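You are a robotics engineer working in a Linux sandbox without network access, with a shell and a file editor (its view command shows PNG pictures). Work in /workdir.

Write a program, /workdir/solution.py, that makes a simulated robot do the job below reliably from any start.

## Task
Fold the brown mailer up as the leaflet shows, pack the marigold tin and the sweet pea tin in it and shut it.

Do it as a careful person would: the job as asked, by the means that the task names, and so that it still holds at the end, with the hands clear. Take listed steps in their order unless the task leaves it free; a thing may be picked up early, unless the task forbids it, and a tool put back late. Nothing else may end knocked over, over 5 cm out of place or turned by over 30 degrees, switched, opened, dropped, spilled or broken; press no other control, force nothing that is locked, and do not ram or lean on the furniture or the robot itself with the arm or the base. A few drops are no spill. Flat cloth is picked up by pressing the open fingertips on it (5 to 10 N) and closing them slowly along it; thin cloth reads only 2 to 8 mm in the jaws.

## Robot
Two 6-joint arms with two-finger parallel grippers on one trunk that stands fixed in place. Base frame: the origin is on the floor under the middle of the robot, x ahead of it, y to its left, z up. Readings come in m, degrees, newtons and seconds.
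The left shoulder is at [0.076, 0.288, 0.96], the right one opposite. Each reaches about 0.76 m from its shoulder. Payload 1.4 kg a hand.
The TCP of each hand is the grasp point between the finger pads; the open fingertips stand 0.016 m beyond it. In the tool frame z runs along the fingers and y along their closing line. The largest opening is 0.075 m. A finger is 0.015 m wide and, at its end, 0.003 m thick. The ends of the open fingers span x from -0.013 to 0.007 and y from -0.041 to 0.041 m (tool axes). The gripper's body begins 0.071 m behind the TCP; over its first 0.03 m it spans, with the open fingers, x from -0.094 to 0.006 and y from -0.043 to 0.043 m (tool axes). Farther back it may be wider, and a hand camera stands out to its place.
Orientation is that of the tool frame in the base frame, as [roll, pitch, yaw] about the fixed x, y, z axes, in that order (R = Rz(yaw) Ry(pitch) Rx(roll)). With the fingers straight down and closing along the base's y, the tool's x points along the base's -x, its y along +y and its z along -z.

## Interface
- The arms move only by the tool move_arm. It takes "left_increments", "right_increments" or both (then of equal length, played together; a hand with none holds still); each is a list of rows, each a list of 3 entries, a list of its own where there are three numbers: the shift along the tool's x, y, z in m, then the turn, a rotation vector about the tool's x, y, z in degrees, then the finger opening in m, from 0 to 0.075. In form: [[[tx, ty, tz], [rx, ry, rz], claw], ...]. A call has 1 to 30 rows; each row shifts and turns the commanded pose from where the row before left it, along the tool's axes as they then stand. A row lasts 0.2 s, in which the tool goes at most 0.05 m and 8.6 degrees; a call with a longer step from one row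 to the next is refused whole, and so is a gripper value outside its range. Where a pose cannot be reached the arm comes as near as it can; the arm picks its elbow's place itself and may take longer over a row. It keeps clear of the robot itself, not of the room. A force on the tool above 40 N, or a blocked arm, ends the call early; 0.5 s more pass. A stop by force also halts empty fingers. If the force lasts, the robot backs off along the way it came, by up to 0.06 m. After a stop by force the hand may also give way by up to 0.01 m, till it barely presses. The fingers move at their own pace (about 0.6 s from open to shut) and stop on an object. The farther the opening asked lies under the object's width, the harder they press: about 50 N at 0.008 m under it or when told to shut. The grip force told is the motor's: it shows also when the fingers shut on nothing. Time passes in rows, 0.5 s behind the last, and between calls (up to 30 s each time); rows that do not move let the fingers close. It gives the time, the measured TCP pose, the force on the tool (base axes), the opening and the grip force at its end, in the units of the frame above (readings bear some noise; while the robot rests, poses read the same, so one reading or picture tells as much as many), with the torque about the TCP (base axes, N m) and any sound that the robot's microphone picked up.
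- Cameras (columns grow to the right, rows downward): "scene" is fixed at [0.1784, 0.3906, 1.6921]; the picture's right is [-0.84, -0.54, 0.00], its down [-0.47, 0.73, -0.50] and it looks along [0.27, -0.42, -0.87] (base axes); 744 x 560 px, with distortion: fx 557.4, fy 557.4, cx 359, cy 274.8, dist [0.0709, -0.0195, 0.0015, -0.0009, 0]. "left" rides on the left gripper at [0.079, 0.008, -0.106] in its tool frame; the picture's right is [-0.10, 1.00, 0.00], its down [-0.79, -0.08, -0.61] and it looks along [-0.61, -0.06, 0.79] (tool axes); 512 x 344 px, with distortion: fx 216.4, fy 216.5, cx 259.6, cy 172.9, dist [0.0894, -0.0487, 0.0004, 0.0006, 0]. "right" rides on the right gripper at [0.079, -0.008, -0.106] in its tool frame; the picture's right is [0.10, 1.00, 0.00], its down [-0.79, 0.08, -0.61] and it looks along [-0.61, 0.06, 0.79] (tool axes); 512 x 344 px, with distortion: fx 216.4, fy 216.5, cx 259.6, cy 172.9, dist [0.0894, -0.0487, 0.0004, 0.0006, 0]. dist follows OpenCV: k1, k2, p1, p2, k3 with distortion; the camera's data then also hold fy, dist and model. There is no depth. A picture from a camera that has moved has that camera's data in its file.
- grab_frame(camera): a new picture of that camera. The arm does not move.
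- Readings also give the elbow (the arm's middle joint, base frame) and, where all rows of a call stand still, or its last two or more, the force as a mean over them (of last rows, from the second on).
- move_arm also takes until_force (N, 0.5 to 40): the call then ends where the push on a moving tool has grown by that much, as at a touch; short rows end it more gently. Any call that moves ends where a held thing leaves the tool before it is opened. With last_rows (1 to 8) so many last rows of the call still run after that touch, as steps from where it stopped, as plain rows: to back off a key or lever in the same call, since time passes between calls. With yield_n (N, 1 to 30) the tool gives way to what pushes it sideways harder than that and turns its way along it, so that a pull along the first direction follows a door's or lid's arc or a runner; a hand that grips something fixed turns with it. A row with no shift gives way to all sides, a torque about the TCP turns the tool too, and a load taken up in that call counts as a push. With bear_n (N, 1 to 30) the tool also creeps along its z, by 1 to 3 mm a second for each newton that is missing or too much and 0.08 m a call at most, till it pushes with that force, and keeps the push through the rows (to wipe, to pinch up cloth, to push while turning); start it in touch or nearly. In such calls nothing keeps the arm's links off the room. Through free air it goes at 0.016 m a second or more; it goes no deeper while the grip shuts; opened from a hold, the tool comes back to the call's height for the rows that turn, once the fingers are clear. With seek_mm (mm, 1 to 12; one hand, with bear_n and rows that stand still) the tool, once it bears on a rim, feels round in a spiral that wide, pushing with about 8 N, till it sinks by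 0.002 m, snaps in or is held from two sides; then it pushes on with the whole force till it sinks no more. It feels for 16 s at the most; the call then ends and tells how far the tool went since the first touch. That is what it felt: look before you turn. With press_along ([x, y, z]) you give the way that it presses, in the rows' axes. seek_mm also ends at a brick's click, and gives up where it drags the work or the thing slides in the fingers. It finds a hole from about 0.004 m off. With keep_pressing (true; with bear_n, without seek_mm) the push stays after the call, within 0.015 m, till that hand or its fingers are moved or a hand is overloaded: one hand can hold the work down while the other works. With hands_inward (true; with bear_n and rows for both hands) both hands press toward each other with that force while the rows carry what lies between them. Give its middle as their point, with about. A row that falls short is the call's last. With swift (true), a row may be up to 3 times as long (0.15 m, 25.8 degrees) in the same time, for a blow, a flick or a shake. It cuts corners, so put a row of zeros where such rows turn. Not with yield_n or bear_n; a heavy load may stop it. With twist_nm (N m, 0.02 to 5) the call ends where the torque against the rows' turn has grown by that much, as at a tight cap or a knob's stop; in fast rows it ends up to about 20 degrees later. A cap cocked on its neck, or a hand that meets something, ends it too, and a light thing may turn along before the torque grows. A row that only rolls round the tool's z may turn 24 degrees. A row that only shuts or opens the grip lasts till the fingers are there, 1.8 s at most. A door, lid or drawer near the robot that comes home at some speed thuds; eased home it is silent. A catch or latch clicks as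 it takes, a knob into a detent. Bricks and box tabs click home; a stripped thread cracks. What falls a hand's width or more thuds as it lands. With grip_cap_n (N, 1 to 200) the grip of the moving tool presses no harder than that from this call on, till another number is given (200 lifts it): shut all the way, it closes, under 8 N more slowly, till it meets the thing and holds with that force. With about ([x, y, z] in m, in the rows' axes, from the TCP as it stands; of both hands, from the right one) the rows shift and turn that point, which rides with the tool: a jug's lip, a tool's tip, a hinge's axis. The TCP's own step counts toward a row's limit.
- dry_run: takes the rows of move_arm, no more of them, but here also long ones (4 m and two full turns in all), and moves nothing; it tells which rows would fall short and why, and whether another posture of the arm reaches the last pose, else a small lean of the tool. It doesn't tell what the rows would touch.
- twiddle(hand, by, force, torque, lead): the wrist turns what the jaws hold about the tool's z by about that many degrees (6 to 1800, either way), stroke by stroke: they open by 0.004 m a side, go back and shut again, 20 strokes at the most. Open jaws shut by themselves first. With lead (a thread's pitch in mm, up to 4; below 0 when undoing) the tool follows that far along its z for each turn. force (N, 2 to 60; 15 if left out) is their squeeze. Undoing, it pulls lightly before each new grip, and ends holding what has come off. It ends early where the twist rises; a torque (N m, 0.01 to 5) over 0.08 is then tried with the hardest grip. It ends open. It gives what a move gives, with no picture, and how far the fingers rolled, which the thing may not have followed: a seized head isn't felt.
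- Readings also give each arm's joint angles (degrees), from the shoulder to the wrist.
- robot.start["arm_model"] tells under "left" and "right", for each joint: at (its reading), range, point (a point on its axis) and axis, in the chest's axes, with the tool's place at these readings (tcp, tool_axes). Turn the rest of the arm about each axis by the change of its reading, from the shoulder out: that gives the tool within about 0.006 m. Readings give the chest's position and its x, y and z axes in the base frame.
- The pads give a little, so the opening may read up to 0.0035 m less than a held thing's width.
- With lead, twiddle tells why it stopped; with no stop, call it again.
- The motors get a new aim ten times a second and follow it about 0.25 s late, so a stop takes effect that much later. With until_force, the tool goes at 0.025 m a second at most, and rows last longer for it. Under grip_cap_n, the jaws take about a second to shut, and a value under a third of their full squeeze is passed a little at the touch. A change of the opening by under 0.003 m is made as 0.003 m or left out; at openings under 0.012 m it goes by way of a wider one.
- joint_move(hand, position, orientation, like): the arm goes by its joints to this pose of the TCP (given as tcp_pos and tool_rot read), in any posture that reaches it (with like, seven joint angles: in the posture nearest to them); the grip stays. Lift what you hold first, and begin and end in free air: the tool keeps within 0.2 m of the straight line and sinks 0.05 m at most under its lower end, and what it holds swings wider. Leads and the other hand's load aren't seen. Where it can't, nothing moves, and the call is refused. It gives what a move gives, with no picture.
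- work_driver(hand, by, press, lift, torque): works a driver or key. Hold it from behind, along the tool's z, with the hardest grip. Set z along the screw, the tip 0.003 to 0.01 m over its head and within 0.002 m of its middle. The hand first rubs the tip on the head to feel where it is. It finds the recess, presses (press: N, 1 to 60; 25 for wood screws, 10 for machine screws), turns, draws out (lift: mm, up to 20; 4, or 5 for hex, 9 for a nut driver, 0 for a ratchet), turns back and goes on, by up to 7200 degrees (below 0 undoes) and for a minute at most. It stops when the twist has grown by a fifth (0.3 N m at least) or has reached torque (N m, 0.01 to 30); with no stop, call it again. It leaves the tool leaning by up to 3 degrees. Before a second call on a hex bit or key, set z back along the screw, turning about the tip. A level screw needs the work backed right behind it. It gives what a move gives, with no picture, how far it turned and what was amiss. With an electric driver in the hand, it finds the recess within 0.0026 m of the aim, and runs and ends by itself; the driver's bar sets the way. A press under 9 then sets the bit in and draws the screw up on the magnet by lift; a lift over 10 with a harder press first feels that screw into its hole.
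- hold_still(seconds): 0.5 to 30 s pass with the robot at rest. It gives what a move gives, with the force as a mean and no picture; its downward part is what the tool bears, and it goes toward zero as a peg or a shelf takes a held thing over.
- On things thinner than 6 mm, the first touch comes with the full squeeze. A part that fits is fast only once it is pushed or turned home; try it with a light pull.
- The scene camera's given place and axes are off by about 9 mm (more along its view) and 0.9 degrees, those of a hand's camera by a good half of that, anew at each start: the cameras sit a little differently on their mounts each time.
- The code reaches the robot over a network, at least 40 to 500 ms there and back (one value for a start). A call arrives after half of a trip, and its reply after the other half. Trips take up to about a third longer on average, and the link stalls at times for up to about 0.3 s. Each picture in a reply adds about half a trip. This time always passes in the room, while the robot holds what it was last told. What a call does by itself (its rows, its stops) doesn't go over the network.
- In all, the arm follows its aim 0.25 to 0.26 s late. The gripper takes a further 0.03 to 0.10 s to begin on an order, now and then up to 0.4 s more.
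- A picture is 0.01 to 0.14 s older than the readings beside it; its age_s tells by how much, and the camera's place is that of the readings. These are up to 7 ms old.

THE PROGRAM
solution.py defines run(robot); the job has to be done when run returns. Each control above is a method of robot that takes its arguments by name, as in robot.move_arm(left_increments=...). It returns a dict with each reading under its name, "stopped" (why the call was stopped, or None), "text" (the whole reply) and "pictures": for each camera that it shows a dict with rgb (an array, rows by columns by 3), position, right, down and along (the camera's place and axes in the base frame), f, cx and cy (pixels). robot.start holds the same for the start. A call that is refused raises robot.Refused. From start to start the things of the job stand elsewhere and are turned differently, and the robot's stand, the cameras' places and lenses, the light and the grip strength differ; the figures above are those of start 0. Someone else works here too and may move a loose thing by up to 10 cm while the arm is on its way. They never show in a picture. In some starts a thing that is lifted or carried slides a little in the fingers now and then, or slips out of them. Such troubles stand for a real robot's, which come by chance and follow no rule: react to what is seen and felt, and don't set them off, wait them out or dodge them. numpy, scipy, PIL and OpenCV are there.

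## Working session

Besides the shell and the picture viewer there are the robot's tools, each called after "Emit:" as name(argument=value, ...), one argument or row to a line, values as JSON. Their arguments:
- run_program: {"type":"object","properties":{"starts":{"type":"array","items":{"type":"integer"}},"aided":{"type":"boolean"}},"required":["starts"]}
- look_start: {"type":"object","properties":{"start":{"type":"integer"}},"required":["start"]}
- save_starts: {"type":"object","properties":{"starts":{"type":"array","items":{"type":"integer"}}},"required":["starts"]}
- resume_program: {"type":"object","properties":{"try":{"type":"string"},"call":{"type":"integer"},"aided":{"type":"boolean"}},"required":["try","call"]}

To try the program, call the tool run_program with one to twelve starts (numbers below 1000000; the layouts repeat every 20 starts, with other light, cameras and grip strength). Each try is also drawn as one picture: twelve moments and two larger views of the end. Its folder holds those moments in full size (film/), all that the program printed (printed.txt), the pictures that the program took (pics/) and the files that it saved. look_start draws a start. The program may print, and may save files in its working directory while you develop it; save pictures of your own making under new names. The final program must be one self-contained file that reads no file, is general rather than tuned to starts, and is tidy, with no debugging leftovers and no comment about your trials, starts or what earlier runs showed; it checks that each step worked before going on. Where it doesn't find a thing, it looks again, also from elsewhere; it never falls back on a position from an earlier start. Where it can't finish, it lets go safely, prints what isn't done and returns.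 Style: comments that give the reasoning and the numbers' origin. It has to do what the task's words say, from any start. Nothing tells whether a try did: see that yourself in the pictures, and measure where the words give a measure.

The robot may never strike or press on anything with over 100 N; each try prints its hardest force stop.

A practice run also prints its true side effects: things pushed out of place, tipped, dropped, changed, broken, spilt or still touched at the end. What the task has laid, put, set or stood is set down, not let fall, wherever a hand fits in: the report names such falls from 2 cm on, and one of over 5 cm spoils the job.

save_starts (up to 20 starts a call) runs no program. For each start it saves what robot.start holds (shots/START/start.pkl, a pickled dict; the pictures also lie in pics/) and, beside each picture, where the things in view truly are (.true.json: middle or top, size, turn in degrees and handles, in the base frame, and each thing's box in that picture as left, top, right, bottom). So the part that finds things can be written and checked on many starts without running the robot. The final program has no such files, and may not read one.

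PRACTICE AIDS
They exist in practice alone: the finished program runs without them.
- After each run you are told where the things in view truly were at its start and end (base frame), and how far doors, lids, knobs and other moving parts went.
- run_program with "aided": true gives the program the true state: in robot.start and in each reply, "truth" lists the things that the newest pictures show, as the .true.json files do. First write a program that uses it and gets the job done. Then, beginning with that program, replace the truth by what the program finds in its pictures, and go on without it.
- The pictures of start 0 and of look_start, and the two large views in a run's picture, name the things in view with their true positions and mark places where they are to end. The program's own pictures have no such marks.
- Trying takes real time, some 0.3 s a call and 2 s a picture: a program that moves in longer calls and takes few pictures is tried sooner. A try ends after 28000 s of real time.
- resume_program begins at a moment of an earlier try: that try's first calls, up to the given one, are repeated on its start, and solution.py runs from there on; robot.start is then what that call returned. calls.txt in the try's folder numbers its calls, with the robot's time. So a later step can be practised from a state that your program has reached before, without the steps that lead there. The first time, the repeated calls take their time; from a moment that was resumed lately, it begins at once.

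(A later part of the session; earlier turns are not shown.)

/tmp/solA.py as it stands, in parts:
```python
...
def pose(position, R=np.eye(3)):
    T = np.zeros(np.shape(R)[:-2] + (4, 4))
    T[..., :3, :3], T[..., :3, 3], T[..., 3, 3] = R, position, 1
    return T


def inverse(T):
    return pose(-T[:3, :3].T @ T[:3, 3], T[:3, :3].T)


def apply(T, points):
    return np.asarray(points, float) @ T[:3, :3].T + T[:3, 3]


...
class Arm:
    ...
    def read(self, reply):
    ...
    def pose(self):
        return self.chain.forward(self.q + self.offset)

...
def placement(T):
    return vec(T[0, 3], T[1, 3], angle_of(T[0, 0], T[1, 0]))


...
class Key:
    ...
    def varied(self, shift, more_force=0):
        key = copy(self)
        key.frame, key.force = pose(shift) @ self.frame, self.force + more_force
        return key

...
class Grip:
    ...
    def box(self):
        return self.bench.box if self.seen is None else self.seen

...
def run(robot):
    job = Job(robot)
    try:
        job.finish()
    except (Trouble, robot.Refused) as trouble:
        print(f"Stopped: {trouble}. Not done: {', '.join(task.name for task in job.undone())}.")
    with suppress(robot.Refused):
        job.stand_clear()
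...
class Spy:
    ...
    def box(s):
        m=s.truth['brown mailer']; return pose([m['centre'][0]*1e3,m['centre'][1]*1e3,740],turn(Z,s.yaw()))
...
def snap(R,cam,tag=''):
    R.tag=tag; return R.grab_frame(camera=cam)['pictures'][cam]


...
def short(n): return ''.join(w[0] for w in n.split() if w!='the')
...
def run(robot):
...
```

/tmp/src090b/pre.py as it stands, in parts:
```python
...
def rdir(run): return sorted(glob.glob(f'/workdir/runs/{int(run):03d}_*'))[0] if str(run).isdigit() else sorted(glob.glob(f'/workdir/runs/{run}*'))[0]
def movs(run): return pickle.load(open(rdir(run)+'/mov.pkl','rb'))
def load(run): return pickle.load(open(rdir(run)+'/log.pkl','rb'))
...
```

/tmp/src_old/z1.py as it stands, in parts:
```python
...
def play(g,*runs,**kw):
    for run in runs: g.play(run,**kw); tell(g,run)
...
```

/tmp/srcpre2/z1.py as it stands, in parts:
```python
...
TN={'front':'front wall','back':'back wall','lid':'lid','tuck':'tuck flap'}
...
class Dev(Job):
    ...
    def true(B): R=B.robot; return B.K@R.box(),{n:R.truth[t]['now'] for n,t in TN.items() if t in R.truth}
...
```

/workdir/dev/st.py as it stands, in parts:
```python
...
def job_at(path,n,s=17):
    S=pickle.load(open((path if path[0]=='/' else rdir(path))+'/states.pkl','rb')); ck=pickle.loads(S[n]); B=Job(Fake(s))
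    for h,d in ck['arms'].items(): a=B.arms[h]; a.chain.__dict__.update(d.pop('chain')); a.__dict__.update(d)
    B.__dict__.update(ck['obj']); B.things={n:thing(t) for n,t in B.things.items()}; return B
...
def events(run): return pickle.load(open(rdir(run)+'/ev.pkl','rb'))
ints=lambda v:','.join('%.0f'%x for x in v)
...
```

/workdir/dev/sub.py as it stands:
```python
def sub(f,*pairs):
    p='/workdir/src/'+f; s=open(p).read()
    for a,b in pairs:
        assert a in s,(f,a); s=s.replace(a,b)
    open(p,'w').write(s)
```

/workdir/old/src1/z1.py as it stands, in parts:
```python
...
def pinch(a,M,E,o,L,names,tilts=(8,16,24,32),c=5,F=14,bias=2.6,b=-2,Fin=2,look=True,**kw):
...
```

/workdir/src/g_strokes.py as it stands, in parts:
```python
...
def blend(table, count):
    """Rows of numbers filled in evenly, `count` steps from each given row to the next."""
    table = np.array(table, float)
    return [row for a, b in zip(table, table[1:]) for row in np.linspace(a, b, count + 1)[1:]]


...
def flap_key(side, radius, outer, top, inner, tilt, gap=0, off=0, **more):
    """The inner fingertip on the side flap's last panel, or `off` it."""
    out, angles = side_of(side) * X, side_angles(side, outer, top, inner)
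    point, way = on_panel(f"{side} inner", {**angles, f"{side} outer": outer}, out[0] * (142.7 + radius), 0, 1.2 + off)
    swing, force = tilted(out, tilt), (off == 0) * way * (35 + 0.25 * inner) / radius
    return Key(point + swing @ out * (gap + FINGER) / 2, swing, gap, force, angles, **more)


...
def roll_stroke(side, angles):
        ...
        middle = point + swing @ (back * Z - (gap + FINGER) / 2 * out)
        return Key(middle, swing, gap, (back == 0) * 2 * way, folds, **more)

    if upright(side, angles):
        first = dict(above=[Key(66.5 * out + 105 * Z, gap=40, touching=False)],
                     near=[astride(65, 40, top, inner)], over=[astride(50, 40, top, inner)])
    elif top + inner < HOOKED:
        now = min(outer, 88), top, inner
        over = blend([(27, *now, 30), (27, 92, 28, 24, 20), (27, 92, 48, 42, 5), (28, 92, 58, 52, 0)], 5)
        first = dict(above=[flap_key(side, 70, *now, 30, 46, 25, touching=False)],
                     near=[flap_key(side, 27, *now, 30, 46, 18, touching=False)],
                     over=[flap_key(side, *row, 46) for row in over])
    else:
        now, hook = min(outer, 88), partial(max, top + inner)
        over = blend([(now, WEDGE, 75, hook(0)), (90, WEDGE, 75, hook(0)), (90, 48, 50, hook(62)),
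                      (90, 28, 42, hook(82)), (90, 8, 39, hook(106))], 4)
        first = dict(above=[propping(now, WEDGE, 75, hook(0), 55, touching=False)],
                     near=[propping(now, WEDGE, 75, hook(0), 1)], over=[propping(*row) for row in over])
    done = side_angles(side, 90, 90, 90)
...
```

```bash
cd /workdir; cat dev/vis.py | cut -c1-240; cat src/x_dev.py | cut -c1-240
```

```text
exec(open('/workdir/src/pre.py').read()); import time
TN={'front':'front wall','back':'back wall','lid':'lid','tuck':'tuck flap'}
for s_ in('left','right'): TN.update({s_+' outer':s_+' outer wall',s_+' top':s_+' wall top',s_+' inner':s_+' inner wall',s_+' wing':s_+' lid wing',s_+' front ear':s_+' front ear',s_+' back ear':s_+' back ear'})
short=lambda n:''.join(w[0] for w in n.split())
def mkview(l,A,cast=None,doubt=None):
    p=l['pic']
    for h,a in A.items(): a.q=l['arms'][h]['q']; a.gap=l['arms'][h]['gap']; a.offset=a.chain.solve(l['arms'][h]['T'],a.q)[0]-a.q
    cam=l.get('camera'); cam=cam if cam is not None else camera_pose(p) if l['cam']=='scene' else l['arms'][l['cam']]['T']@l['arms'][l['cam']]['mount']
    return View(p,cam,doubt or((8,.8) if l['cam']=='scene' else (1,.25)),[BEAM_POINTS]+[x for h,a in A.items() for x in a.parts(h!=l['cam'])],cast)
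def tstate(l):
    S=Spy.__new__(Spy); S.truth=l['truth']; S.now={n:l['truth'][n] for n in l['fresh']}
    return S.box(),{n:l['truth'][t]['now'] for n,t in TN.items() if t in l['truth']}
def tint(v):
    im=v.picture['rgb'].astype(float)*.6; im[...,0]+=100*np.maximum(v.evidence,0); im[...,2]+=100*(1-v.known); return im.astype(np.uint8)
def overlay(v,S,crop=True,size=500):
    seen,slope,miss,clear,w=S.edges(v,2); at=v.pixels(S.points[seen]); im=v.picture['rgb']; H,Wd=im.shape[:2]; x0,y0,x1,y1=0,0,Wd,H
    if crop and len(at):
        c=(at.min(0)+at.max(0))/2; h=max(np.ptp(at[:,0])/2,np.ptp(at[:,1])*.72,50)+12; x0,x1,y0,y1=[int(x) for x in(max(c[0]-h,0),min(c[0]+h,Wd),max(c[1]-h*.7,0),min(c[1]+h*.7,H))]
    k=min(size/(x1-x0),size*.7/(y1-y0)); im=cv2.resize(im[y0:y1,x0:x1],None,fx=k,fy=k,interpolation=cv2.INTER_CUBIC); out=np.zeros((int(size*.7)+1,size+1,3),np.uint8); out[:im.shape[0],:im.shape[1]]=im
    for p,c in zip(at,clear): cv2.circle(out,tuple(np.round(((p-(x0,y0)+.5)*k-.5)*4).astype(int)),4,(0,255,0) if c>.4 else (255,0,255),-1,cv2.LINE_AA,2)
    return out
def diffs(S,box,A,lim=3): return ' '.join('%s%+.0f'%(short(n),S.angles.get(n,0)-A[n]) for n in A if abs(S.angles.get(n,0)-A[n])>lim)
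import pickle, base64, zlib
np.set_printoptions(precision=1, suppress=True, linewidth=200)
class Spy:
    def __init__(s, robot): s.r=robot; s.start=robot.start; s.Refused=robot.Refused; s.n=0; s.log=[]; s.pics=[]; s.truth={}; s.arms={}; s.note(robot.start); s.tag=''
    def note(s, r):
        s.now={t['name'].replace('brown mailer ',''):t for t in r.get('truth') or []}; s.truth.update(s.now)
    def __getattr__(s, name):
        f=getattr(s.r,name)
        def g(**kw):
            r=f(**kw); s.n+=1; s.note(r)
            for l in r.get('text','').split('\n'):
                if any(w in l.lower() for w in('click','thud','sound','heard','crack')): say('  ['+l[:60].replace('heard: ','')+']')
            if name=='grab_frame':
                s.pics.append(dict(cam=kw['camera'],tag=s.tag,n=s.n,pic=r['pictures'][kw['camera']],truth=dict(s.truth),fresh=list(s.now),arms={h:dict(q=a.q.copy(),told=a.told.copy(),T=a.pose(),gap=a.gap,mount=getattr(a,'mount',None)) for h
            elif name!='dry_run':
                s.log.append(dict(n=s.n,name=name,kw={k:v for k,v in kw.items() if 'incr' not in k},hand=[k[:-11] for k in kw if 'incr' in k],cmd={h:a.command.copy() for h,a in s.arms.items()},aim={h:a.aim.copy() for h,a in s.arms.items()},
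            return r
        return g
    def angles(s):
        return ' '.join('%s=%.0f'%(''.join(w[0] for w in n.split()),t['now']) for n,t in s.now.items() if 'now' in t and abs(t['now'])>.5)
    def box(s):
        m=s.truth['brown mailer']; return pose([m['centre'][0]*1e3,m['centre'][1]*1e3,740],turn(Z,s.yaw()))
    def yaw(s):
        y=s.truth['brown mailer']['yaw']; ys=[y]
        for n,o in(('back wall',0),('front wall',180),('left outer wall',-90),('right outer wall',90),('lid',0),('tuck flap',0)):
            if n in s.now: a=s.now[n]['axis']; ys.append(y+(np.degrees(np.arctan2(a[1],a[0]))+o-y+180)%360-180)
        return np.median(ys)
    def save(s):
        pickle.dump(s.pics,open('log.pkl','wb')); pickle.dump(s.log,open('mov.pkl','wb'))
def hand(yaw=0, lean=(0,0)):
    return from_rotvec([-lean[1],lean[0],0])@turn(Z,yaw)@np.diag([-1.,1,-1])
def tip(p,R,pt=(0,0,16)): return pose(np.array(p,float)-R@np.array(pt,float),R)
def checkpoint(R,name,obj):
    arms={h:{k:v for k,v in a.__dict__.items() if k not in('robot','chain','partner')}|{'chain':a.chain.__dict__} for h,a in R.arms.items()}
    pickle.dump(dict(n=R.n,arms=arms,obj=obj,truth=R.truth),open('ck_%s.pkl'%name,'wb')); print('CK',name,R.n)
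def restore(robot):
    ck=pickle.loads(zlib.decompress(base64.b64decode(CK))); R=Spy(robot); R.n=ck['n']; R.truth={**ck['truth'],**R.truth}
    for h,d in ck['arms'].items():
        a=Arm.__new__(Arm); a.__dict__.update(d); a.robot=R; a.refused=getattr(a,'refused',[]); a.push=np.r_[a.push,0,0,0][:6]; a.chain=Chain.__new__(Chain); a.chain.__dict__.update(d['chain']); R.arms[h]=a
    R.arms['left'].partner=R.arms['right']; R.arms['right'].partner=R.arms['left']
    return R,ck['obj']
def snap(R,cam,tag=''):
    R.tag=tag; return R.grab_frame(camera=cam)['pictures'][cam]
```

```bash
cd /workdir; diff <(grep -n "def roll_flap" -A22 /tmp/src089/n_job.py | cut -d- -f2-) <(grep -n "def roll_flap" -A22 src/n_job.py | cut -d- -f2-) | head -50; cat > /tmp/rl.py <<'E'
exec(open('/workdir/dev/st.py').read())
def show(run,n0,n1):
    M=movs(run); E=events(run); s=int(run.split('start')[1])%20; S=pickle.load(open(rdir(run)+'/states.pkl','rb'))
    B=job_at(run,max(n for n in S if n<=n0),s)
    aims=[e for e in E if e['kind']=='aim' and n0<=e['n']<n1]; w=aims[-1]; box=w['seen'] if w.get('seen') is not None else w['got'][0]
    print(run,'box',ints(placement(box)),{short(k):round(v) for k,v in w['got'][1].items()})
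    for m in M:
        if w['n']<m['n']<=n1:
            h=(m['hand'] or [h])[0]; a=B.arms[h]; a.read(m['r']); T=inverse(box)@a.pose()
            print(' ',m['n'],h[0],m['name'][:4],m['kw'].get('grip_cap_n',''),ints(apply(T,(0,0,16+a.extra))),'F',ints(box[:3,:3].T@a.force),'gap %.1f grip %.0f'%(a.gap,a.grip),m['r'].get('heard') or '',(m['r']['stopped'] or '')[:50])
            if apply(T,(0,0,16))[2]>70 and m['n']>w['n']+6: break
import sys
for a in sys.argv[1:]:
    r,n0,n1=a.split(':'); show('091_start'+r,int(n0),int(n1))
E
grep -h "rlfi" runs/091_start111/story.txt; python3 /tmp/rl.py 117:559:604 108:608:651
```

```text
1c1,2
< 74:    def roll_flap(self, side, grip):
---
> 79:    def roll_flap(self, side, grip):
>         """The pads' friction drags the tabs home. Where a light squeeze gives too little, a harder one follows."""
6,12c7,17
<             grip.play("shut")
<             grip.pinch("shut", 4)
<             for key in grip.stroke.runs["home"]:
<                 if not clicked():
<                     grip.play([key])
<             grip.play(grip.stroke.runs["away"][:1])
<             grip.let_go()
---
>             for squeeze in (4, 10, 16):
>                 grip.play("shut")
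>                 grip.pinch("shut", squeeze)
>                 for key in grip.stroke.runs["home"]:
>                     if not clicked():
>                         grip.play([key.varied(0 * Z, -1.2 * squeeze * Z)])      # two pads, at a friction of about 0.6
>                 grip.play(grip.stroke.runs["away"][:1])
>                 grip.loosen()
>                 if clicked():
>                     break
>             grip.play("away", step=10)
19,23d23
<             grip.let_go()
< 
<     def fold_wing(self, grip):
<         grip.play("near", step=15, free=True)
<         grip.arm.settle()
550 rlfi ;l 24 ;[click, click] ;58 0.77 lbe=94 lfe=94 lo=88 lt=81 li=96
091_start117 box 372,96,-104 {'f': 89, 'b': 89, 'l': -1, 't': 14, 'rbe': 85, 'rfe': 83, 'ri': 11, 'rw': -1, 'lbe': 87, 'lfe': 87, 'lo': 45, 'lt': 4, 'li': 23, 'lw': 0}
  566 l move  -176,-18,54 F -1,-1,2 gap 46.0 grip 0  
  567 l move  -81,-20,50 F -2,-4,2 gap 46.0 grip 0  
  568 l move  -69,-22,17 F 0,0,2 gap 36.1 grip 1  
  569 l move  -81,-22,25 F -0,1,-7 gap 7.4 grip 4  
  570 l move 4 -81,-22,25 F 1,2,-6 gap 7.4 grip 4  
  571 l hold  -81,-22,25 F 1,1,-6 gap 7.2 grip 4  
  572 l move  -81,-32,17 F 2,0,1 gap 7.2 grip 3  
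  573 l move  -80,-34,12 F 1,2,4 gap 7.2 grip 2  
  574 l move  -80,-32,15 F 2,2,-6 gap 6.7 grip 6  
  575 l move 200 -80,-29,19 F -0,1,-3 gap 29.6 grip 0  
  576 l move  -80,-22,24 F 1,1,-1 gap 7.4 grip 6  
  577 l move 10 -80,-21,25 F 1,3,0 gap 5.9 grip 12  
  578 l hold  -80,-21,26 F 2,3,-1 gap 5.9 grip 12  
  579 l move  -81,-23,23 F 1,-1,14 gap 5.9 grip 13  
  580 l move  -81,-25,16 F 0,2,15 gap 6.3 grip 10  
  581 l move  -81,-21,17 F 2,0,-6 gap 6.1 grip 9  
  582 l move 200 -81,-20,19 F 1,1,-2 gap 30.2 grip 0  
  583 l move  -79,-20,27 F 1,3,0 gap 7.4 grip 4  
  584 l move 16 -80,-19,27 F 1,2,-0 gap 5.7 grip 17  
  585 l hold  -80,-19,27 F 2,3,0 gap 5.7 grip 17  
  586 l move  -81,-23,24 F 1,-2,22 gap 5.9 grip 17  
  587 l move  -82,-28,18 F 1,0,27 gap 6.1 grip 19  
  588 l move  -80,-19,23 F 1,1,0 gap 5.9 grip 18  
  589 l move 200 -80,-19,23 F 1,2,0 gap 29.8 grip 0  
  590 l move  -79,-20,77 F -0,-1,-3 gap 29.8 grip 0  
091_start108 box 323,95,-121 {'f': 87, 'b': 88, 'l': -4, 't': 17, 'rbe': 83, 'rfe': 82, 'ri': 15, 'rw': 0, 'lbe': 89, 'lfe': 90, 'lo': 45, 'lt': 13, 'li': 18, 'lw': -2}
  615 l move  -173,-11,54 F -1,-2,1 gap 46.0 grip 0  
  616 l move  -79,-15,47 F -1,1,3 gap 46.0 grip 0  
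  617 l move  -70,-18,14 F 1,0,1 gap 36.1 grip 1  
  618 l move  -82,-18,24 F 2,3,-6 gap 7.3 grip 6  
  619 l move 4 -83,-18,24 F 1,0,-6 gap 7.3 grip 5  
  620 l hold  -83,-18,24 F 1,1,-4 gap 7.0 grip 4  
  621 l move  -80,-27,16 F 1,2,3 gap 7.0 grip 3  
  622 l move  -79,-32,9 F 2,-0,6 gap 7.3 grip 6  
  623 l move  -80,-29,16 F 0,-0,-6 gap 7.3 grip 4  
  624 l move 200 -79,-26,18 F 1,1,-3 gap 30.2 grip 0  
  625 l move  -82,-14,27 F 2,1,-4 gap 6.0 grip 20  
  626 l move 10 -82,-14,27 F 1,2,0 gap 6.0 grip 12  
  627 l hold  -82,-13,27 F 2,3,0 gap 6.0 grip 12  
  628 l move  -80,-19,20 F 1,3,13 gap 6.0 grip 12  
  629 l move  -79,-23,14 F 1,3,16 gap 6.2 grip 13  
  630 l move  -82,-17,17 F 1,-0,0 gap 6.0 grip 12  
  631 l move 200 -81,-18,17 F -0,1,-2 gap 30.2 grip 0  
  632 l move  -82,-13,27 F 2,2,-6 gap 6.0 grip 34  
  633 l move 16 -82,-13,27 F 2,4,2 gap 6.0 grip 17  
  634 l hold  -82,-13,27 F 2,2,-0 gap 6.0 grip 17  
  635 l move  -79,-23,17 F 1,2,17 gap 6.0 grip 16  
  636 l move  -77,-24,12 F 2,3,19 gap 6.2 grip 18  
  637 l move  -81,-16,17 F 1,-4,1 gap 6.0 grip 17  
  638 l move 200 -81,-15,18 F 0,1,-2 gap 29.9 grip 0  
  639 l move  -82,-12,76 F 0,-1,-2 gap 29.9 grip 0  
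```

```bash
cd /workdir; tail -n 17 runs/090_start97/story.txt | cut -c1-250; grep -h "left wall top\|right wall top" runs/090_start97/*.txt | head -3 | cut -c1-300; ls runs/090_start97; python3 - <<'E'
exec(open('/workdir/dev/st.py').read())
M=movs('090_start97'); print(M[500].keys(), M[500]['r'].keys())
E
cat ck.py | cut -c1-250; cat src/t1.py | cut -c1-250; cat src/t2.py | cut -c1-250
```

```text
447 flfei ;to 375,90,-120 ;l 0 ;42 0.77 | ;l 0 ;45 0.77 f=81 lfe=88 |
491 frbei ;to 375,30,-105 ;l 0 ;47 0.79 f=90 rbe=-29 | ;r 5 ;50 0.80 b=72 rbe=85 |
531 frfei ;to 350,150,105 ;l 0 ;52 0.68 | ;to 350,150,105 ;l 0 ;54 0.77 | ;l 0 ;57 0.82 f=77 rfe=87 |
584 sbw ;to 375,60,-105 ;l 0 ;59 0.85 f=90 | ;l 48 ;61 0.81 b=90 |
614 rlf ;to 375,30,-120 ;l 0 ;63 0.80 | ;to 375,30,-120 ;r 40 ;65 0.77 | ;l 24 ;68 0.82 lo=46 lt=7 li=24 | lbe+14
674 rlfi ;l 30 ;71 0.78 lo=51 lt=43 li=62 |
703 rlfi ;l 30 ;74 0.77 b=87 |
733 rlfi ;to 400,120,-90 ;l 0 ;76 0.85 | ;l 24 ;79 0.87 |
783 rlfi ;to 400,30,-90 ;l 0 ;81 0.83 | ;to 400,30,-90 ;l 0 ;83 0.82 | li+6 ;l 24 ;86 0.84 li=65 | li+5
846 sbw ;l 48 ;88 0.79 b=91 |
863 rlfi ;to 450,0,-120 ;l 0 ;90 0.80 | ;l 24 ;93 0.78 f=84 b=87 |
912 sfw ;l 24 ;95 0.81 f=88 |
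927 rlfi ;to 375,-30,-135 ;l 0 ;97 0.69 f=91 | ;l 30 ;100 0.75 |
975 rlfi ;to 475,120,-105 ;l 0 ;102 0.85 | ;l 24 ;105 0.85 b=84 |
1022 sbw ;l 48 ;107 0.87 b=89 rfe=82 |
1037 rlfi ;to 450,150,-75 ;l 0 ;109 0.88 | ;l 24 ;112 0.88 |
STOP 8 attempts to roll the left flap in have failed
calls.txt
ev.pkl
film
film.png
log.pkl
mov.pkl
out.txt
pics
printed.txt
solution.py
states.pkl
story.txt
dict_keys(['n', 'name', 'kw', 'hand', 'cmd', 'aim', 'way', 'r']) dict_keys(['stopped', 't', 'left_tcp_pos', 'left_tool_rot', 'left_wrist_force', 'left_torque', 'left_opening', 'left_grasp_force', 'left_joint angles', 'left_elbow', 'right_tcp_pos', 'right_tool_rot', 'right_wrist_force', 'right_torque', 'right_opening', 'right_grasp_force', 'right_joint angles', 'right_elbow', "left joints allow a turn about the tool's z of", 'chest position', 'chest axes', 'stops so far'])
import sys,glob,pickle,zlib,base64
d=sorted(glob.glob(f'/workdir/runs/{sys.argv[1]}*'))[0]; S=pickle.load(open(d+'/states.pkl','rb'))
open('/workdir/src/y_ck.py','w').write('\nCK=%r\n'%base64.b64encode(zlib.compress(S[int(sys.argv[2])])).decode()); print(d)
import sys; OUT=sys.stdout
def report(B,grip,tag,names):
    R=B.robot; snap(R,'scene'); snap(R,grip.arm.hand); snap(R,grip.arm.partner.hand); box,A=B.true(); T=inverse(B.box)@grip.arm.pose(); G=inverse(B.box)@grip.arm.goal()
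    print(tag,*['%s%.0f'%(short(n),A[n]) for n in names],'box',ints(placement(inverse(B.box)@box)),'off',ints(apply(T,16*Z)-apply(G,16*Z)),file=OUT)
def setup(B):
    def work(grip):
        N=('left front ear','front','left outer'); grip.play("near", step=15, free=True); grip.arm.settle(); report(B,grip,'near',N)
        ks=grip.stroke.runs['over']
        for k in range(0,len(ks)):
            grip.play(ks[k:k+1])
            if k<8 or k%2==0: report(B,grip,'%.0f'%(ks[k].angles[N[0]]-10),N)
        raise KeyboardInterrupt
    k=[t.name for t in B.tasks].index('fold the left front ear in'); B.tasks[k]=B.tasks[k]._replace(work=work)
def run(robot):
    rng=np.random.default_rng(1); B=Bench(robot); out=[]
    for h,a in B.arms.items():
        a.travel(B.rest_pose(a))
    for h,n in(('left',520),('right',130)):
        a=B.arms[h]; sd=1 if h=='left' else -1
        a.travel(pose(vec(380,200*sd,900),jaws(Y))); a.make_sure()
        k=0
        while k<n:
            R=jaws(turn(Z,rng.uniform(0,360))@X,rng.uniform(0,70),0,rng.uniform(0,360)); T=pose(vec(300,sd*rng.uniform(-100,450),745+abs(rng.normal(0,70))),R)
            T[0,3]+=215-apply(T,HAND_CORNERS)[:,0].min(); P=np.array([nudge(T,vec(-4*j,0,0,0,0,0)) for j in range(29)])
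            q,bend=a.chain.rough(P); sl=np.minimum(q-a.chain.limits[:,0],a.chain.limits[:,1]-q).min(1); ok=np.cumprod((sl>3)&(bend>25)).sum()
            if ok<14 or abs(q[0,5]-a.q[5])>150: continue
            k+=1; P=P[:ok]; rows=[]; last=a.command
            for Q in P: d=inverse(last)@Q; last=Q; rows.append([(d[:3,3]/1e3).tolist(),to_rotvec(d[:3,:3]).tolist(),0.0])
            try: r=robot.dry_run(**{h+'_increments':rows}); out.append((h,P,r['text']))
            except robot.Refused as e: out.append((h,P,'REF '+str(e)))
        a.travel(B.rest_pose(a))
    pickle.dump(out,open('probe.pkl','wb')); print(out[0][2][:500])
```

```bash
cd /workdir; for d in runs/08[6-9]_start* runs/09[01]_start*; do [ -f $d/story.txt ] || continue; s=${d##*start}; echo "$((s%20)) ${d#runs/} $(grep -E '^[0-9]+ (rlfi|rrfi|plsh|prsh) ' $d/story.txt | awk '{c=($0~/click/)?"+":($0~/!/)?"!":"-"; printf "%s%s ", $2, c}' | sed 's/fi//g;s/sh//g')"; done | sort -n | grep -v ' rl+ rr+ $'; echo; ls -d runs/08[6-9]_start* runs/09[01]_start* | wc -l
```

```text
0 088_start40 rl+ pl- pl- rr+ 
0 089_start60 
1 087_start21 
1 088_start41 
1 089_start61 
2 087_start22 
2 088_start42 rl! rl! rl! rl! rl! rl! rl! rl! 
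3 087_start23 
3 088_start43 rl! rl! 
3 089_start63 rl! pl- pl- rr+ 
4 088_start44 rl- pl+ rr+ 
5 088_start45 
6 087_start6 
8 089_start68 rl! pl+ rr+ 
8 091_start108 rl- rl! rl- rl- rl- rl! rl- rl- 
10 088_start50 rl+ 
13 088_start53 rl+ rr! rr+ 
13 090_start93 rl- pl+ rr! rr+ 
14 091_start114 
16 090_start96 
17 090_start97 rl- rl- rl- rl- rl- rl- rl- rl- 
17 091_start117 rl- rl! rl- rl- rl- rl- rl- rl- 
19 087_start39 
19 088_start59 

55
```

```bash
cd /workdir; cat > src/t3.py <<'E'
import sys; OUT=sys.stdout
N=('left outer','left top','left inner','front','back','left front ear','left back ear','lid')
def report(B,grip,tag):
    R=B.robot; fresh=set()
    for c in('scene',grip.arm.hand,grip.arm.partner.hand): snap(R,c); fresh|=set(R.now)
    box,A=B.true(); T=inverse(grip.box)@grip.arm.pose()
    print(tag,*['%s%.0f%s'%(short(n),A[n],'' if TN[n] in fresh else '?') for n in N],'tip',ints(apply(T,16*Z)),'F',ints(grip.box[:3,:3].T@grip.arm.force),'g%.0f/%.0f'%(grip.arm.gap,grip.arm.grip),'c%d'%grip.arm.clicks,file=OUT)
def setup(B):
    R=B.robot; snap(R,'scene'); B.K=B.box@inverse(R.box())
    def work(grip):
        grip.play("near", step=15, free=True); report(B,grip,'near')
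        ks=grip.stroke.runs['over']
        for k in range(0,len(ks),3): grip.play(ks[k:k+3]); report(B,grip,'over')
        for key in grip.stroke.runs['down']: grip.play([key],step=4); report(B,grip,'down')
        for key in grip.stroke.runs['shut']: grip.play([key]); report(B,grip,'shut')
        grip.pinch('shut',4); report(B,grip,'pinch')
        for key in grip.stroke.runs['home']: grip.play([key.varied(0*Z,-4.8*Z)]); report(B,grip,'home')
        raise KeyboardInterrupt
    k=[t.name for t in B.tasks].index('roll the left flap in'); B.tasks[k]=B.tasks[k]._replace(work=work)
E
python3 ck.py 091_start117 559; ./mk.sh y_ck.py z1.py t3.py; sed -n 557,561p runs/091_start117/calls.txt | cut -c1-150; ls -d runs/*_start17 runs/*_start8 runs/*start68 | tail -12; grep -h "rlfi" runs/08*_start17/story.txt runs/08*_start8/story.txt 2>/dev/null| cut -c1-200
```

```text
/workdir/runs/091_start117
557 1472.8 s grab_frame
558 1476.1 s move_arm
559 1476.2 s grab_frame
560 1484.8 s move_arm
561 1485.0 s grab_frame
runs/069_start17
runs/070_start17
runs/072_start17
runs/073_start17
runs/079_start17
runs/080_start17
runs/082_start17
runs/083_start17
runs/084_start17
runs/085_start17
runs/086_start17
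runs/089_start68
636 rlfi ;l 24 ;[click, click] ;70 0.81 f=87 lo=90 lt=88 li=92 lfe=89 lbe=89 | lfe+7 lbe+6
574 rlfi ;l 24 ;[click, click] ;30 0.82 lo=90 lt=90 li=91 lfe=90 lbe=89 | li-17 HELPls: cannot access 'runs/*_start8': No such file or directory
```

Emit:
resume_program(
  try="091_start117",
  call=559,
  aided=true,
)

```text
start 117: the program ran to its end; ended at 1527 s after 64 calls; force stops 0; side effects: wj mailer is still touched; wj mailer left side is still touched; wj mailer left inner is still touched; picture: runs/092_start117/film.png
truly, at the start (base frame, m): brown mailer middle [0.356, 0.076, 0.741], turned -77.0 degrees; marigold tin middle [0.4, -0.254, 0.764], turned -82.0 degrees; brown mailer inside top [0.36, 0.076, 0.742], turned -77.0 degrees; sweet pea tin middle [0.49, -0.235, 0.764], turned -74.0 degrees; brown mailer front wall middle [0.279, 0.058, 0.741], turned to 0.0 degrees (shut 90.0, open 0.0); brown mailer right inner wall middle [0.394, -0.088, 0.741], turned to 0.0 degrees (shut 90.0, open 0.0); brown mailer left front ear middle [0.256, 0.162, 0.741], turned to -0.0 degrees (shut 90.0, open 0.0); brown mailer left outer wall middle [0.331, 0.185, 0.741], turned to -0.0 degrees (shut 90.0, open 0.0); seed tin board middle [0.445, -0.244, 0.745], turned -78.0 degrees; brown mailer right wall top middle [0.388, -0.061, 0.741], turned to 0.0 degrees (shut 90.0, open 0.0); brown mailer back wall middle [0.434, 0.094, 0.741], turned to -0.0 degrees (shut 90.0, open 0.0); brown mailer left wall top middle [0.324, 0.212, 0.741], turned to 0.0 degrees (shut 90.0, open 0.0); brown mailer right front ear middle [0.304, -0.046, 0.741], turned to -0.0 degrees (shut 90.0, open 0.0); brown mailer left back ear middle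 [0.408, 0.197, 0.741], turned to 0.0 degrees (shut 90.0, open 0.0); brown mailer right outer wall middle [0.381, -0.034, 0.741], turned to -0.0 degrees (shut 90.0, open 0.0); brown mailer left inner wall middle [0.318, 0.239, 0.741], turned to 0.0 degrees (shut 90.0, open 0.0)
truly, at the end (base frame, m): brown mailer middle [0.365, 0.108, 0.741], turned -100.0 degrees; marigold tin middle [0.4, -0.254, 0.764], turned -82.0 degrees; brown mailer left front ear middle [0.349, 0.195, 0.766], turned to 90.0 degrees (shut 90.0, open 0.0); brown mailer left outer wall middle [0.38, 0.192, 0.767], turned to 90.5 degrees (shut 90.0, open 0.0); brown mailer left inner wall middle [0.379, 0.188, 0.77], turned to 124.5 degrees (shut 90.0, open 0.0); brown mailer right front ear middle [0.319, 0.028, 0.766], turned to 83.7 degrees (shut 90.0, open 0.0); brown mailer left wall top middle [0.379, 0.19, 0.794], turned to 55.0 degrees (shut 90.0, open 0.0); brown mailer right back ear middle [0.381, 0.018, 0.766], turned to 84.5 degrees (shut 90.0, open 0.0); brown mailer right outer wall middle [0.345, -0.003, 0.741], turned to 0.9 degrees (shut 90.0, open 0.0); brown mailer front wall middle [0.311, 0.117, 0.767], turned to 88.2 degrees (shut 90.0, open 0.0); brown mailer back wall middle [0.418, 0.098, 0.767], turned to 88.2 degrees (shut 90.0, open 0.0); brown mailer right wall top middle [0.341, -0.031, 0.742], turned to 0.6 degrees (shut 90.0, open 0.0); brown mailer right inner wall middle [0.336, -0.057, 0.747], turned to 10.2 degrees (shut 90.0, open 0.0); brown mailer right lid wing middle [0.405, 0.002, 0.847], turned to 0.1 degrees (shut 90.0, open 0.0); brown mailer left lid wing middle [0.438, 0.193, 0.847], turned to -0.0 degrees (shut 90.0, open 0.0); brown mailer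 lid middle [0.421, 0.098, 0.845], turned to -0.5 degrees (shut 90.0, open 0.0)
truly, parts that move: brown mailer front wall turns from 90 (shut) to 0 (open) degrees: 0 at the start, 0 to 162.2 on the way, 88.2 at the end; brown mailer right inner wall turns from 90 (shut) to 0 (open) degrees: 0 at the start, -0.3 to 32.7 on the way, 10.2 at the end; brown mailer left front ear turns from 90 (shut) to 0 (open) degrees: -0 at the start, -70.8 to 164.7 on the way, 90 at the end; brown mailer left outer wall turns from 90 (shut) to 0 (open) degrees: -0 at the start, -0.1 to 90.5 on the way, 90.5 at the end; brown mailer right wall top turns from 90 (shut) to 0 (open) degrees: 0 at the start, 0 to 7.3 on the way, 0.6 at the end; brown mailer back wall turns from 90 (shut) to 0 (open) degrees: -0 at the start, -0.1 to 162.9 on the way, 88.2 at the end; brown mailer left wall top turns from 90 (shut) to 0 (open) degrees: 0 at the start, -0.6 to 55 on the way, 55 at the end; brown mailer right front ear turns from 90 (shut) to 0 (open) degrees: -0 at the start, -70.8 to 159.5 on the way, 83.7 at the end
near lo45 lt3 li24 f88 b88 lfe88 lbe88 l-0 tip -177,-19,55 F -2,1,1 g46/0 c0
over lo81 lt4 li27 f88 b88 lfe89 lbe89? l-0 tip -110,-23,73 F -3,4,-1 g46/0 c0
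over lo90 lt15 li51 f88 b88 lfe90 lbe89? l-0 tip -85,-23,65 F -2,2,-0 g46/0 c0
over lo90 lt19 li69 f88 b88 lfe90 lbe89? l-0? tip -82,-24,59 F -2,-3,2 g46/0 c0
over lo90 lt19 li82 f88 b88 lfe90 lbe89? l-0? tip -80,-22,56 F -1,-3,2 g46/0 c0
over lo90 lt19 li95 f88 b88 lfe90 lbe89? l-0? tip -80,-21,51 F -1,-2,3 g46/0 c0
down lo90 lt16 li110 f88 b88 lfe90 lbe89? l-0 tip -67,-22,34 F -2,-1,3 g40/0 c0
down lo89 lt15 li125 f88 b88 lfe89 lbe89? l-0 tip -69,-24,16 F -0,-1,2 g37/0 c0
shut lo90 lt15 li136 f88 b88 lfe90 lbe89? l-0 tip -73,-23,16 F 1,5,-2 g27/1 c0
shut lo90 lt28 li135 f88 b88 lfe90 lbe89? l-0 tip -77,-24,23 F -0,0,-5 g16/2 c0
shut lo90 lt50 li127 f88 b88 lfe90 lbe89? l-0 tip -81,-25,26 F 0,2,-5 g7/5 c0
pinch lo90 lt51 li126 f88 b88 lfe90 lbe89? l-0 tip -81,-25,26 F 1,1,-5 g7/3 c0
home lo90 lt54 li125 f88 b88 lfe90 lbe89? l-0 tip -81,-31,20 F 1,-0,5 g7/3 c0
home lo90 lt55 li125 f88 b88 lfe90 lbe89? l-0 tip -81,-35,12 F 2,2,6 g7/3 c0
halted 623 calls, cpu 3 again: {'plif': 2} help 0
```

```bash
cd /workdir; python3 - <<'E'
exec(open('/workdir/dev/sub.py').read())
sub('g_strokes.py',
("over = blend([(27, *now, 30), (27, 92, 28, 24, 20), (27, 92, 48, 42, 5), (28, 92, 58, 52, 0)], 5)",
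 "over = blend([(14, *now, 30), (18, 92, 28, 24, 20), (27, 92, 50, 40, 5), (36, 92, 62, 48, 0)], 5)"),
("near=[flap_key(side, 27, *now, 30, 46, 18, touching=False)]","near=[flap_key(side, 14, *now, 30, 46, 18, touching=False)]"))
E
./mk.sh y_ck.py z1.py t3.py
```

```text
(no output)
```

Emit:
resume_program(
  try="091_start117",
  call=559,
  aided=true,
)

```text
start 117: the program ran to its end; ended at 1527 s after 64 calls; force stops 0; side effects: wj mailer is still touched; wj mailer left side is still touched; wj mailer left inner is still touched; picture: runs/093_start117/film.png
truly, at the start (base frame, m): brown mailer middle [0.356, 0.076, 0.741], turned -77.0 degrees; marigold tin middle [0.4, -0.254, 0.764], turned -82.0 degrees; brown mailer inside top [0.36, 0.076, 0.742], turned -77.0 degrees; sweet pea tin middle [0.49, -0.235, 0.764], turned -74.0 degrees; brown mailer front wall middle [0.279, 0.058, 0.741], turned to 0.0 degrees (shut 90.0, open 0.0); brown mailer right inner wall middle [0.394, -0.088, 0.741], turned to 0.0 degrees (shut 90.0, open 0.0); brown mailer left front ear middle [0.256, 0.162, 0.741], turned to -0.0 degrees (shut 90.0, open 0.0); brown mailer left outer wall middle [0.331, 0.185, 0.741], turned to -0.0 degrees (shut 90.0, open 0.0); seed tin board middle [0.445, -0.244, 0.745], turned -78.0 degrees; brown mailer right wall top middle [0.388, -0.061, 0.741], turned to 0.0 degrees (shut 90.0, open 0.0); brown mailer back wall middle [0.434, 0.094, 0.741], turned to -0.0 degrees (shut 90.0, open 0.0); brown mailer left wall top middle [0.324, 0.212, 0.741], turned to 0.0 degrees (shut 90.0, open 0.0); brown mailer right front ear middle [0.304, -0.046, 0.741], turned to -0.0 degrees (shut 90.0, open 0.0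); brown mailer left back ear middle [0.408, 0.197, 0.741], turned to 0.0 degrees (shut 90.0, open 0.0); brown mailer right outer wall middle [0.381, -0.034, 0.741], turned to -0.0 degrees (shut 90.0, open 0.0); brown mailer left inner wall middle [0.318, 0.239, 0.741], turned to 0.0 degrees (shut 90.0, open 0.0)
truly, at the end (base frame, m): brown mailer middle [0.367, 0.107, 0.741], turned -101.0 degrees; marigold tin middle [0.4, -0.254, 0.764], turned -82.0 degrees; brown mailer left front ear middle [0.352, 0.195, 0.766], turned to 90.0 degrees (shut 90.0, open 0.0); brown mailer left inner wall middle [0.382, 0.187, 0.77], turned to 124.2 degrees (shut 90.0, open 0.0); brown mailer left outer wall middle [0.383, 0.191, 0.767], turned to 90.5 degrees (shut 90.0, open 0.0); brown mailer right front ear middle [0.32, 0.028, 0.766], turned to 83.7 degrees (shut 90.0, open 0.0); brown mailer left wall top middle [0.383, 0.189, 0.794], turned to 55.3 degrees (shut 90.0, open 0.0); brown mailer right back ear middle [0.381, 0.017, 0.766], turned to 84.5 degrees (shut 90.0, open 0.0); brown mailer right outer wall middle [0.345, -0.003, 0.741], turned to 0.9 degrees (shut 90.0, open 0.0); brown mailer front wall middle [0.313, 0.117, 0.767], turned to 88.2 degrees (shut 90.0, open 0.0); brown mailer back wall middle [0.42, 0.096, 0.767], turned to 88.1 degrees (shut 90.0, open 0.0); brown mailer right wall top middle [0.34, -0.031, 0.742], turned to 0.6 degrees (shut 90.0, open 0.0); brown mailer right inner wall middle [0.334, -0.058, 0.747], turned to 10.2 degrees (shut 90.0, open 0.0); brown mailer left lid wing middle [0.441, 0.191, 0.847], turned to -0.0 degrees (shut 90.0, open 0.0); brown mailer right lid wing middle [0.404, 0.001, 0.847], turned to 0.1 degrees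 (shut 90.0, open 0.0); brown mailer lid middle [0.423, 0.096, 0.845], turned to -0.5 degrees (shut 90.0, open 0.0)
truly, parts that move: brown mailer front wall turns from 90 (shut) to 0 (open) degrees: 0 at the start, 0 to 88.3 on the way, 88.2 at the end; brown mailer right inner wall turns from 90 (shut) to 0 (open) degrees: 0 at the start, 0 to 10.2 on the way, 10.2 at the end; brown mailer left front ear turns from 90 (shut) to 0 (open) degrees: -0 at the start, -0 to 90.1 on the way, 90 at the end; brown mailer left outer wall turns from 90 (shut) to 0 (open) degrees: -0 at the start, -0 to 90.5 on the way, 90.5 at the end; brown mailer right wall top turns from 90 (shut) to 0 (open) degrees: 0 at the start, 0 to 0.6 on the way, 0.6 at the end; brown mailer back wall turns from 90 (shut) to 0 (open) degrees: -0 at the start, -0 to 88.4 on the way, 88.1 at the end; brown mailer left wall top turns from 90 (shut) to 0 (open) degrees: 0 at the start, 0 to 55.3 on the way, 55.3 at the end; brown mailer right front ear turns from 90 (shut) to 0 (open) degrees: -0 at the start, -0 to 83.7 on the way, 83.7 at the end
near lo45 lt3 li24 f88 b88 lfe88 lbe88 l-0 tip -172,-20,42 F -1,0,2 g46/0 c0
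over lo85 lt3 li25 f88 b88 lfe89 lbe89? l-0 tip -110,-25,64 F -3,2,-2 g46/0 c0
over lo90 lt16 li51 f88 b88 lfe90 lbe89? l-0 tip -91,-24,62 F -3,3,-1 g46/0 c0
over lo90 lt30 li57 f88 b88 lfe90 lbe89? l-0? tip -84,-23,59 F -2,-3,3 g46/0 c0
over lo90 lt38 li64 f88 b88 lfe90 lbe89? l-0 tip -77,-22,54 F -2,-3,2 g46/0 c0
over lo90 lt41 li72 f88 b88 lfe90 lbe89? l-0 tip -72,-21,47 F -1,-3,2 g46/0 c0
down lo90 lt42 li84 f88 b88 lfe90 lbe89? l-0 tip -66,-21,35 F -0,2,2 g40/0 c0
down lo90 lt40 li102 f88 b88 lfe90 lbe89? l-0 tip -68,-22,19 F -1,-0,3 g37/0 c0
shut lo90 lt37 li115 f88 b88 lfe90 lbe89? l-0 tip -72,-21,18 F 1,5,-3 g27/1 c0
shut lo90 lt36 li127 f88 b88 lfe90 lbe89? l-0 tip -77,-23,25 F 1,1,-4 g16/1 c0
shut lo90 lt51 li127 f88 b88 lfe90 lbe89? l-0 tip -81,-23,27 F 1,3,-8 g7/6 c0
pinch lo90 lt53 li126 f88 b88 lfe90 lbe89? l-0 tip -81,-23,27 F 1,2,0 g6/4 c0
home lo90 lt55 li124 f88 b88 lfe90 lbe89? l-0 tip -81,-26,23 F 1,1,5 g6/3 c0
home lo90 lt55 li124 f88 b88 lfe90 lbe89? l-0 tip -82,-28,16 F 1,-0,7 g6/4 c0
halted 623 calls, cpu 3 again: {'plif': 2} help 0
```

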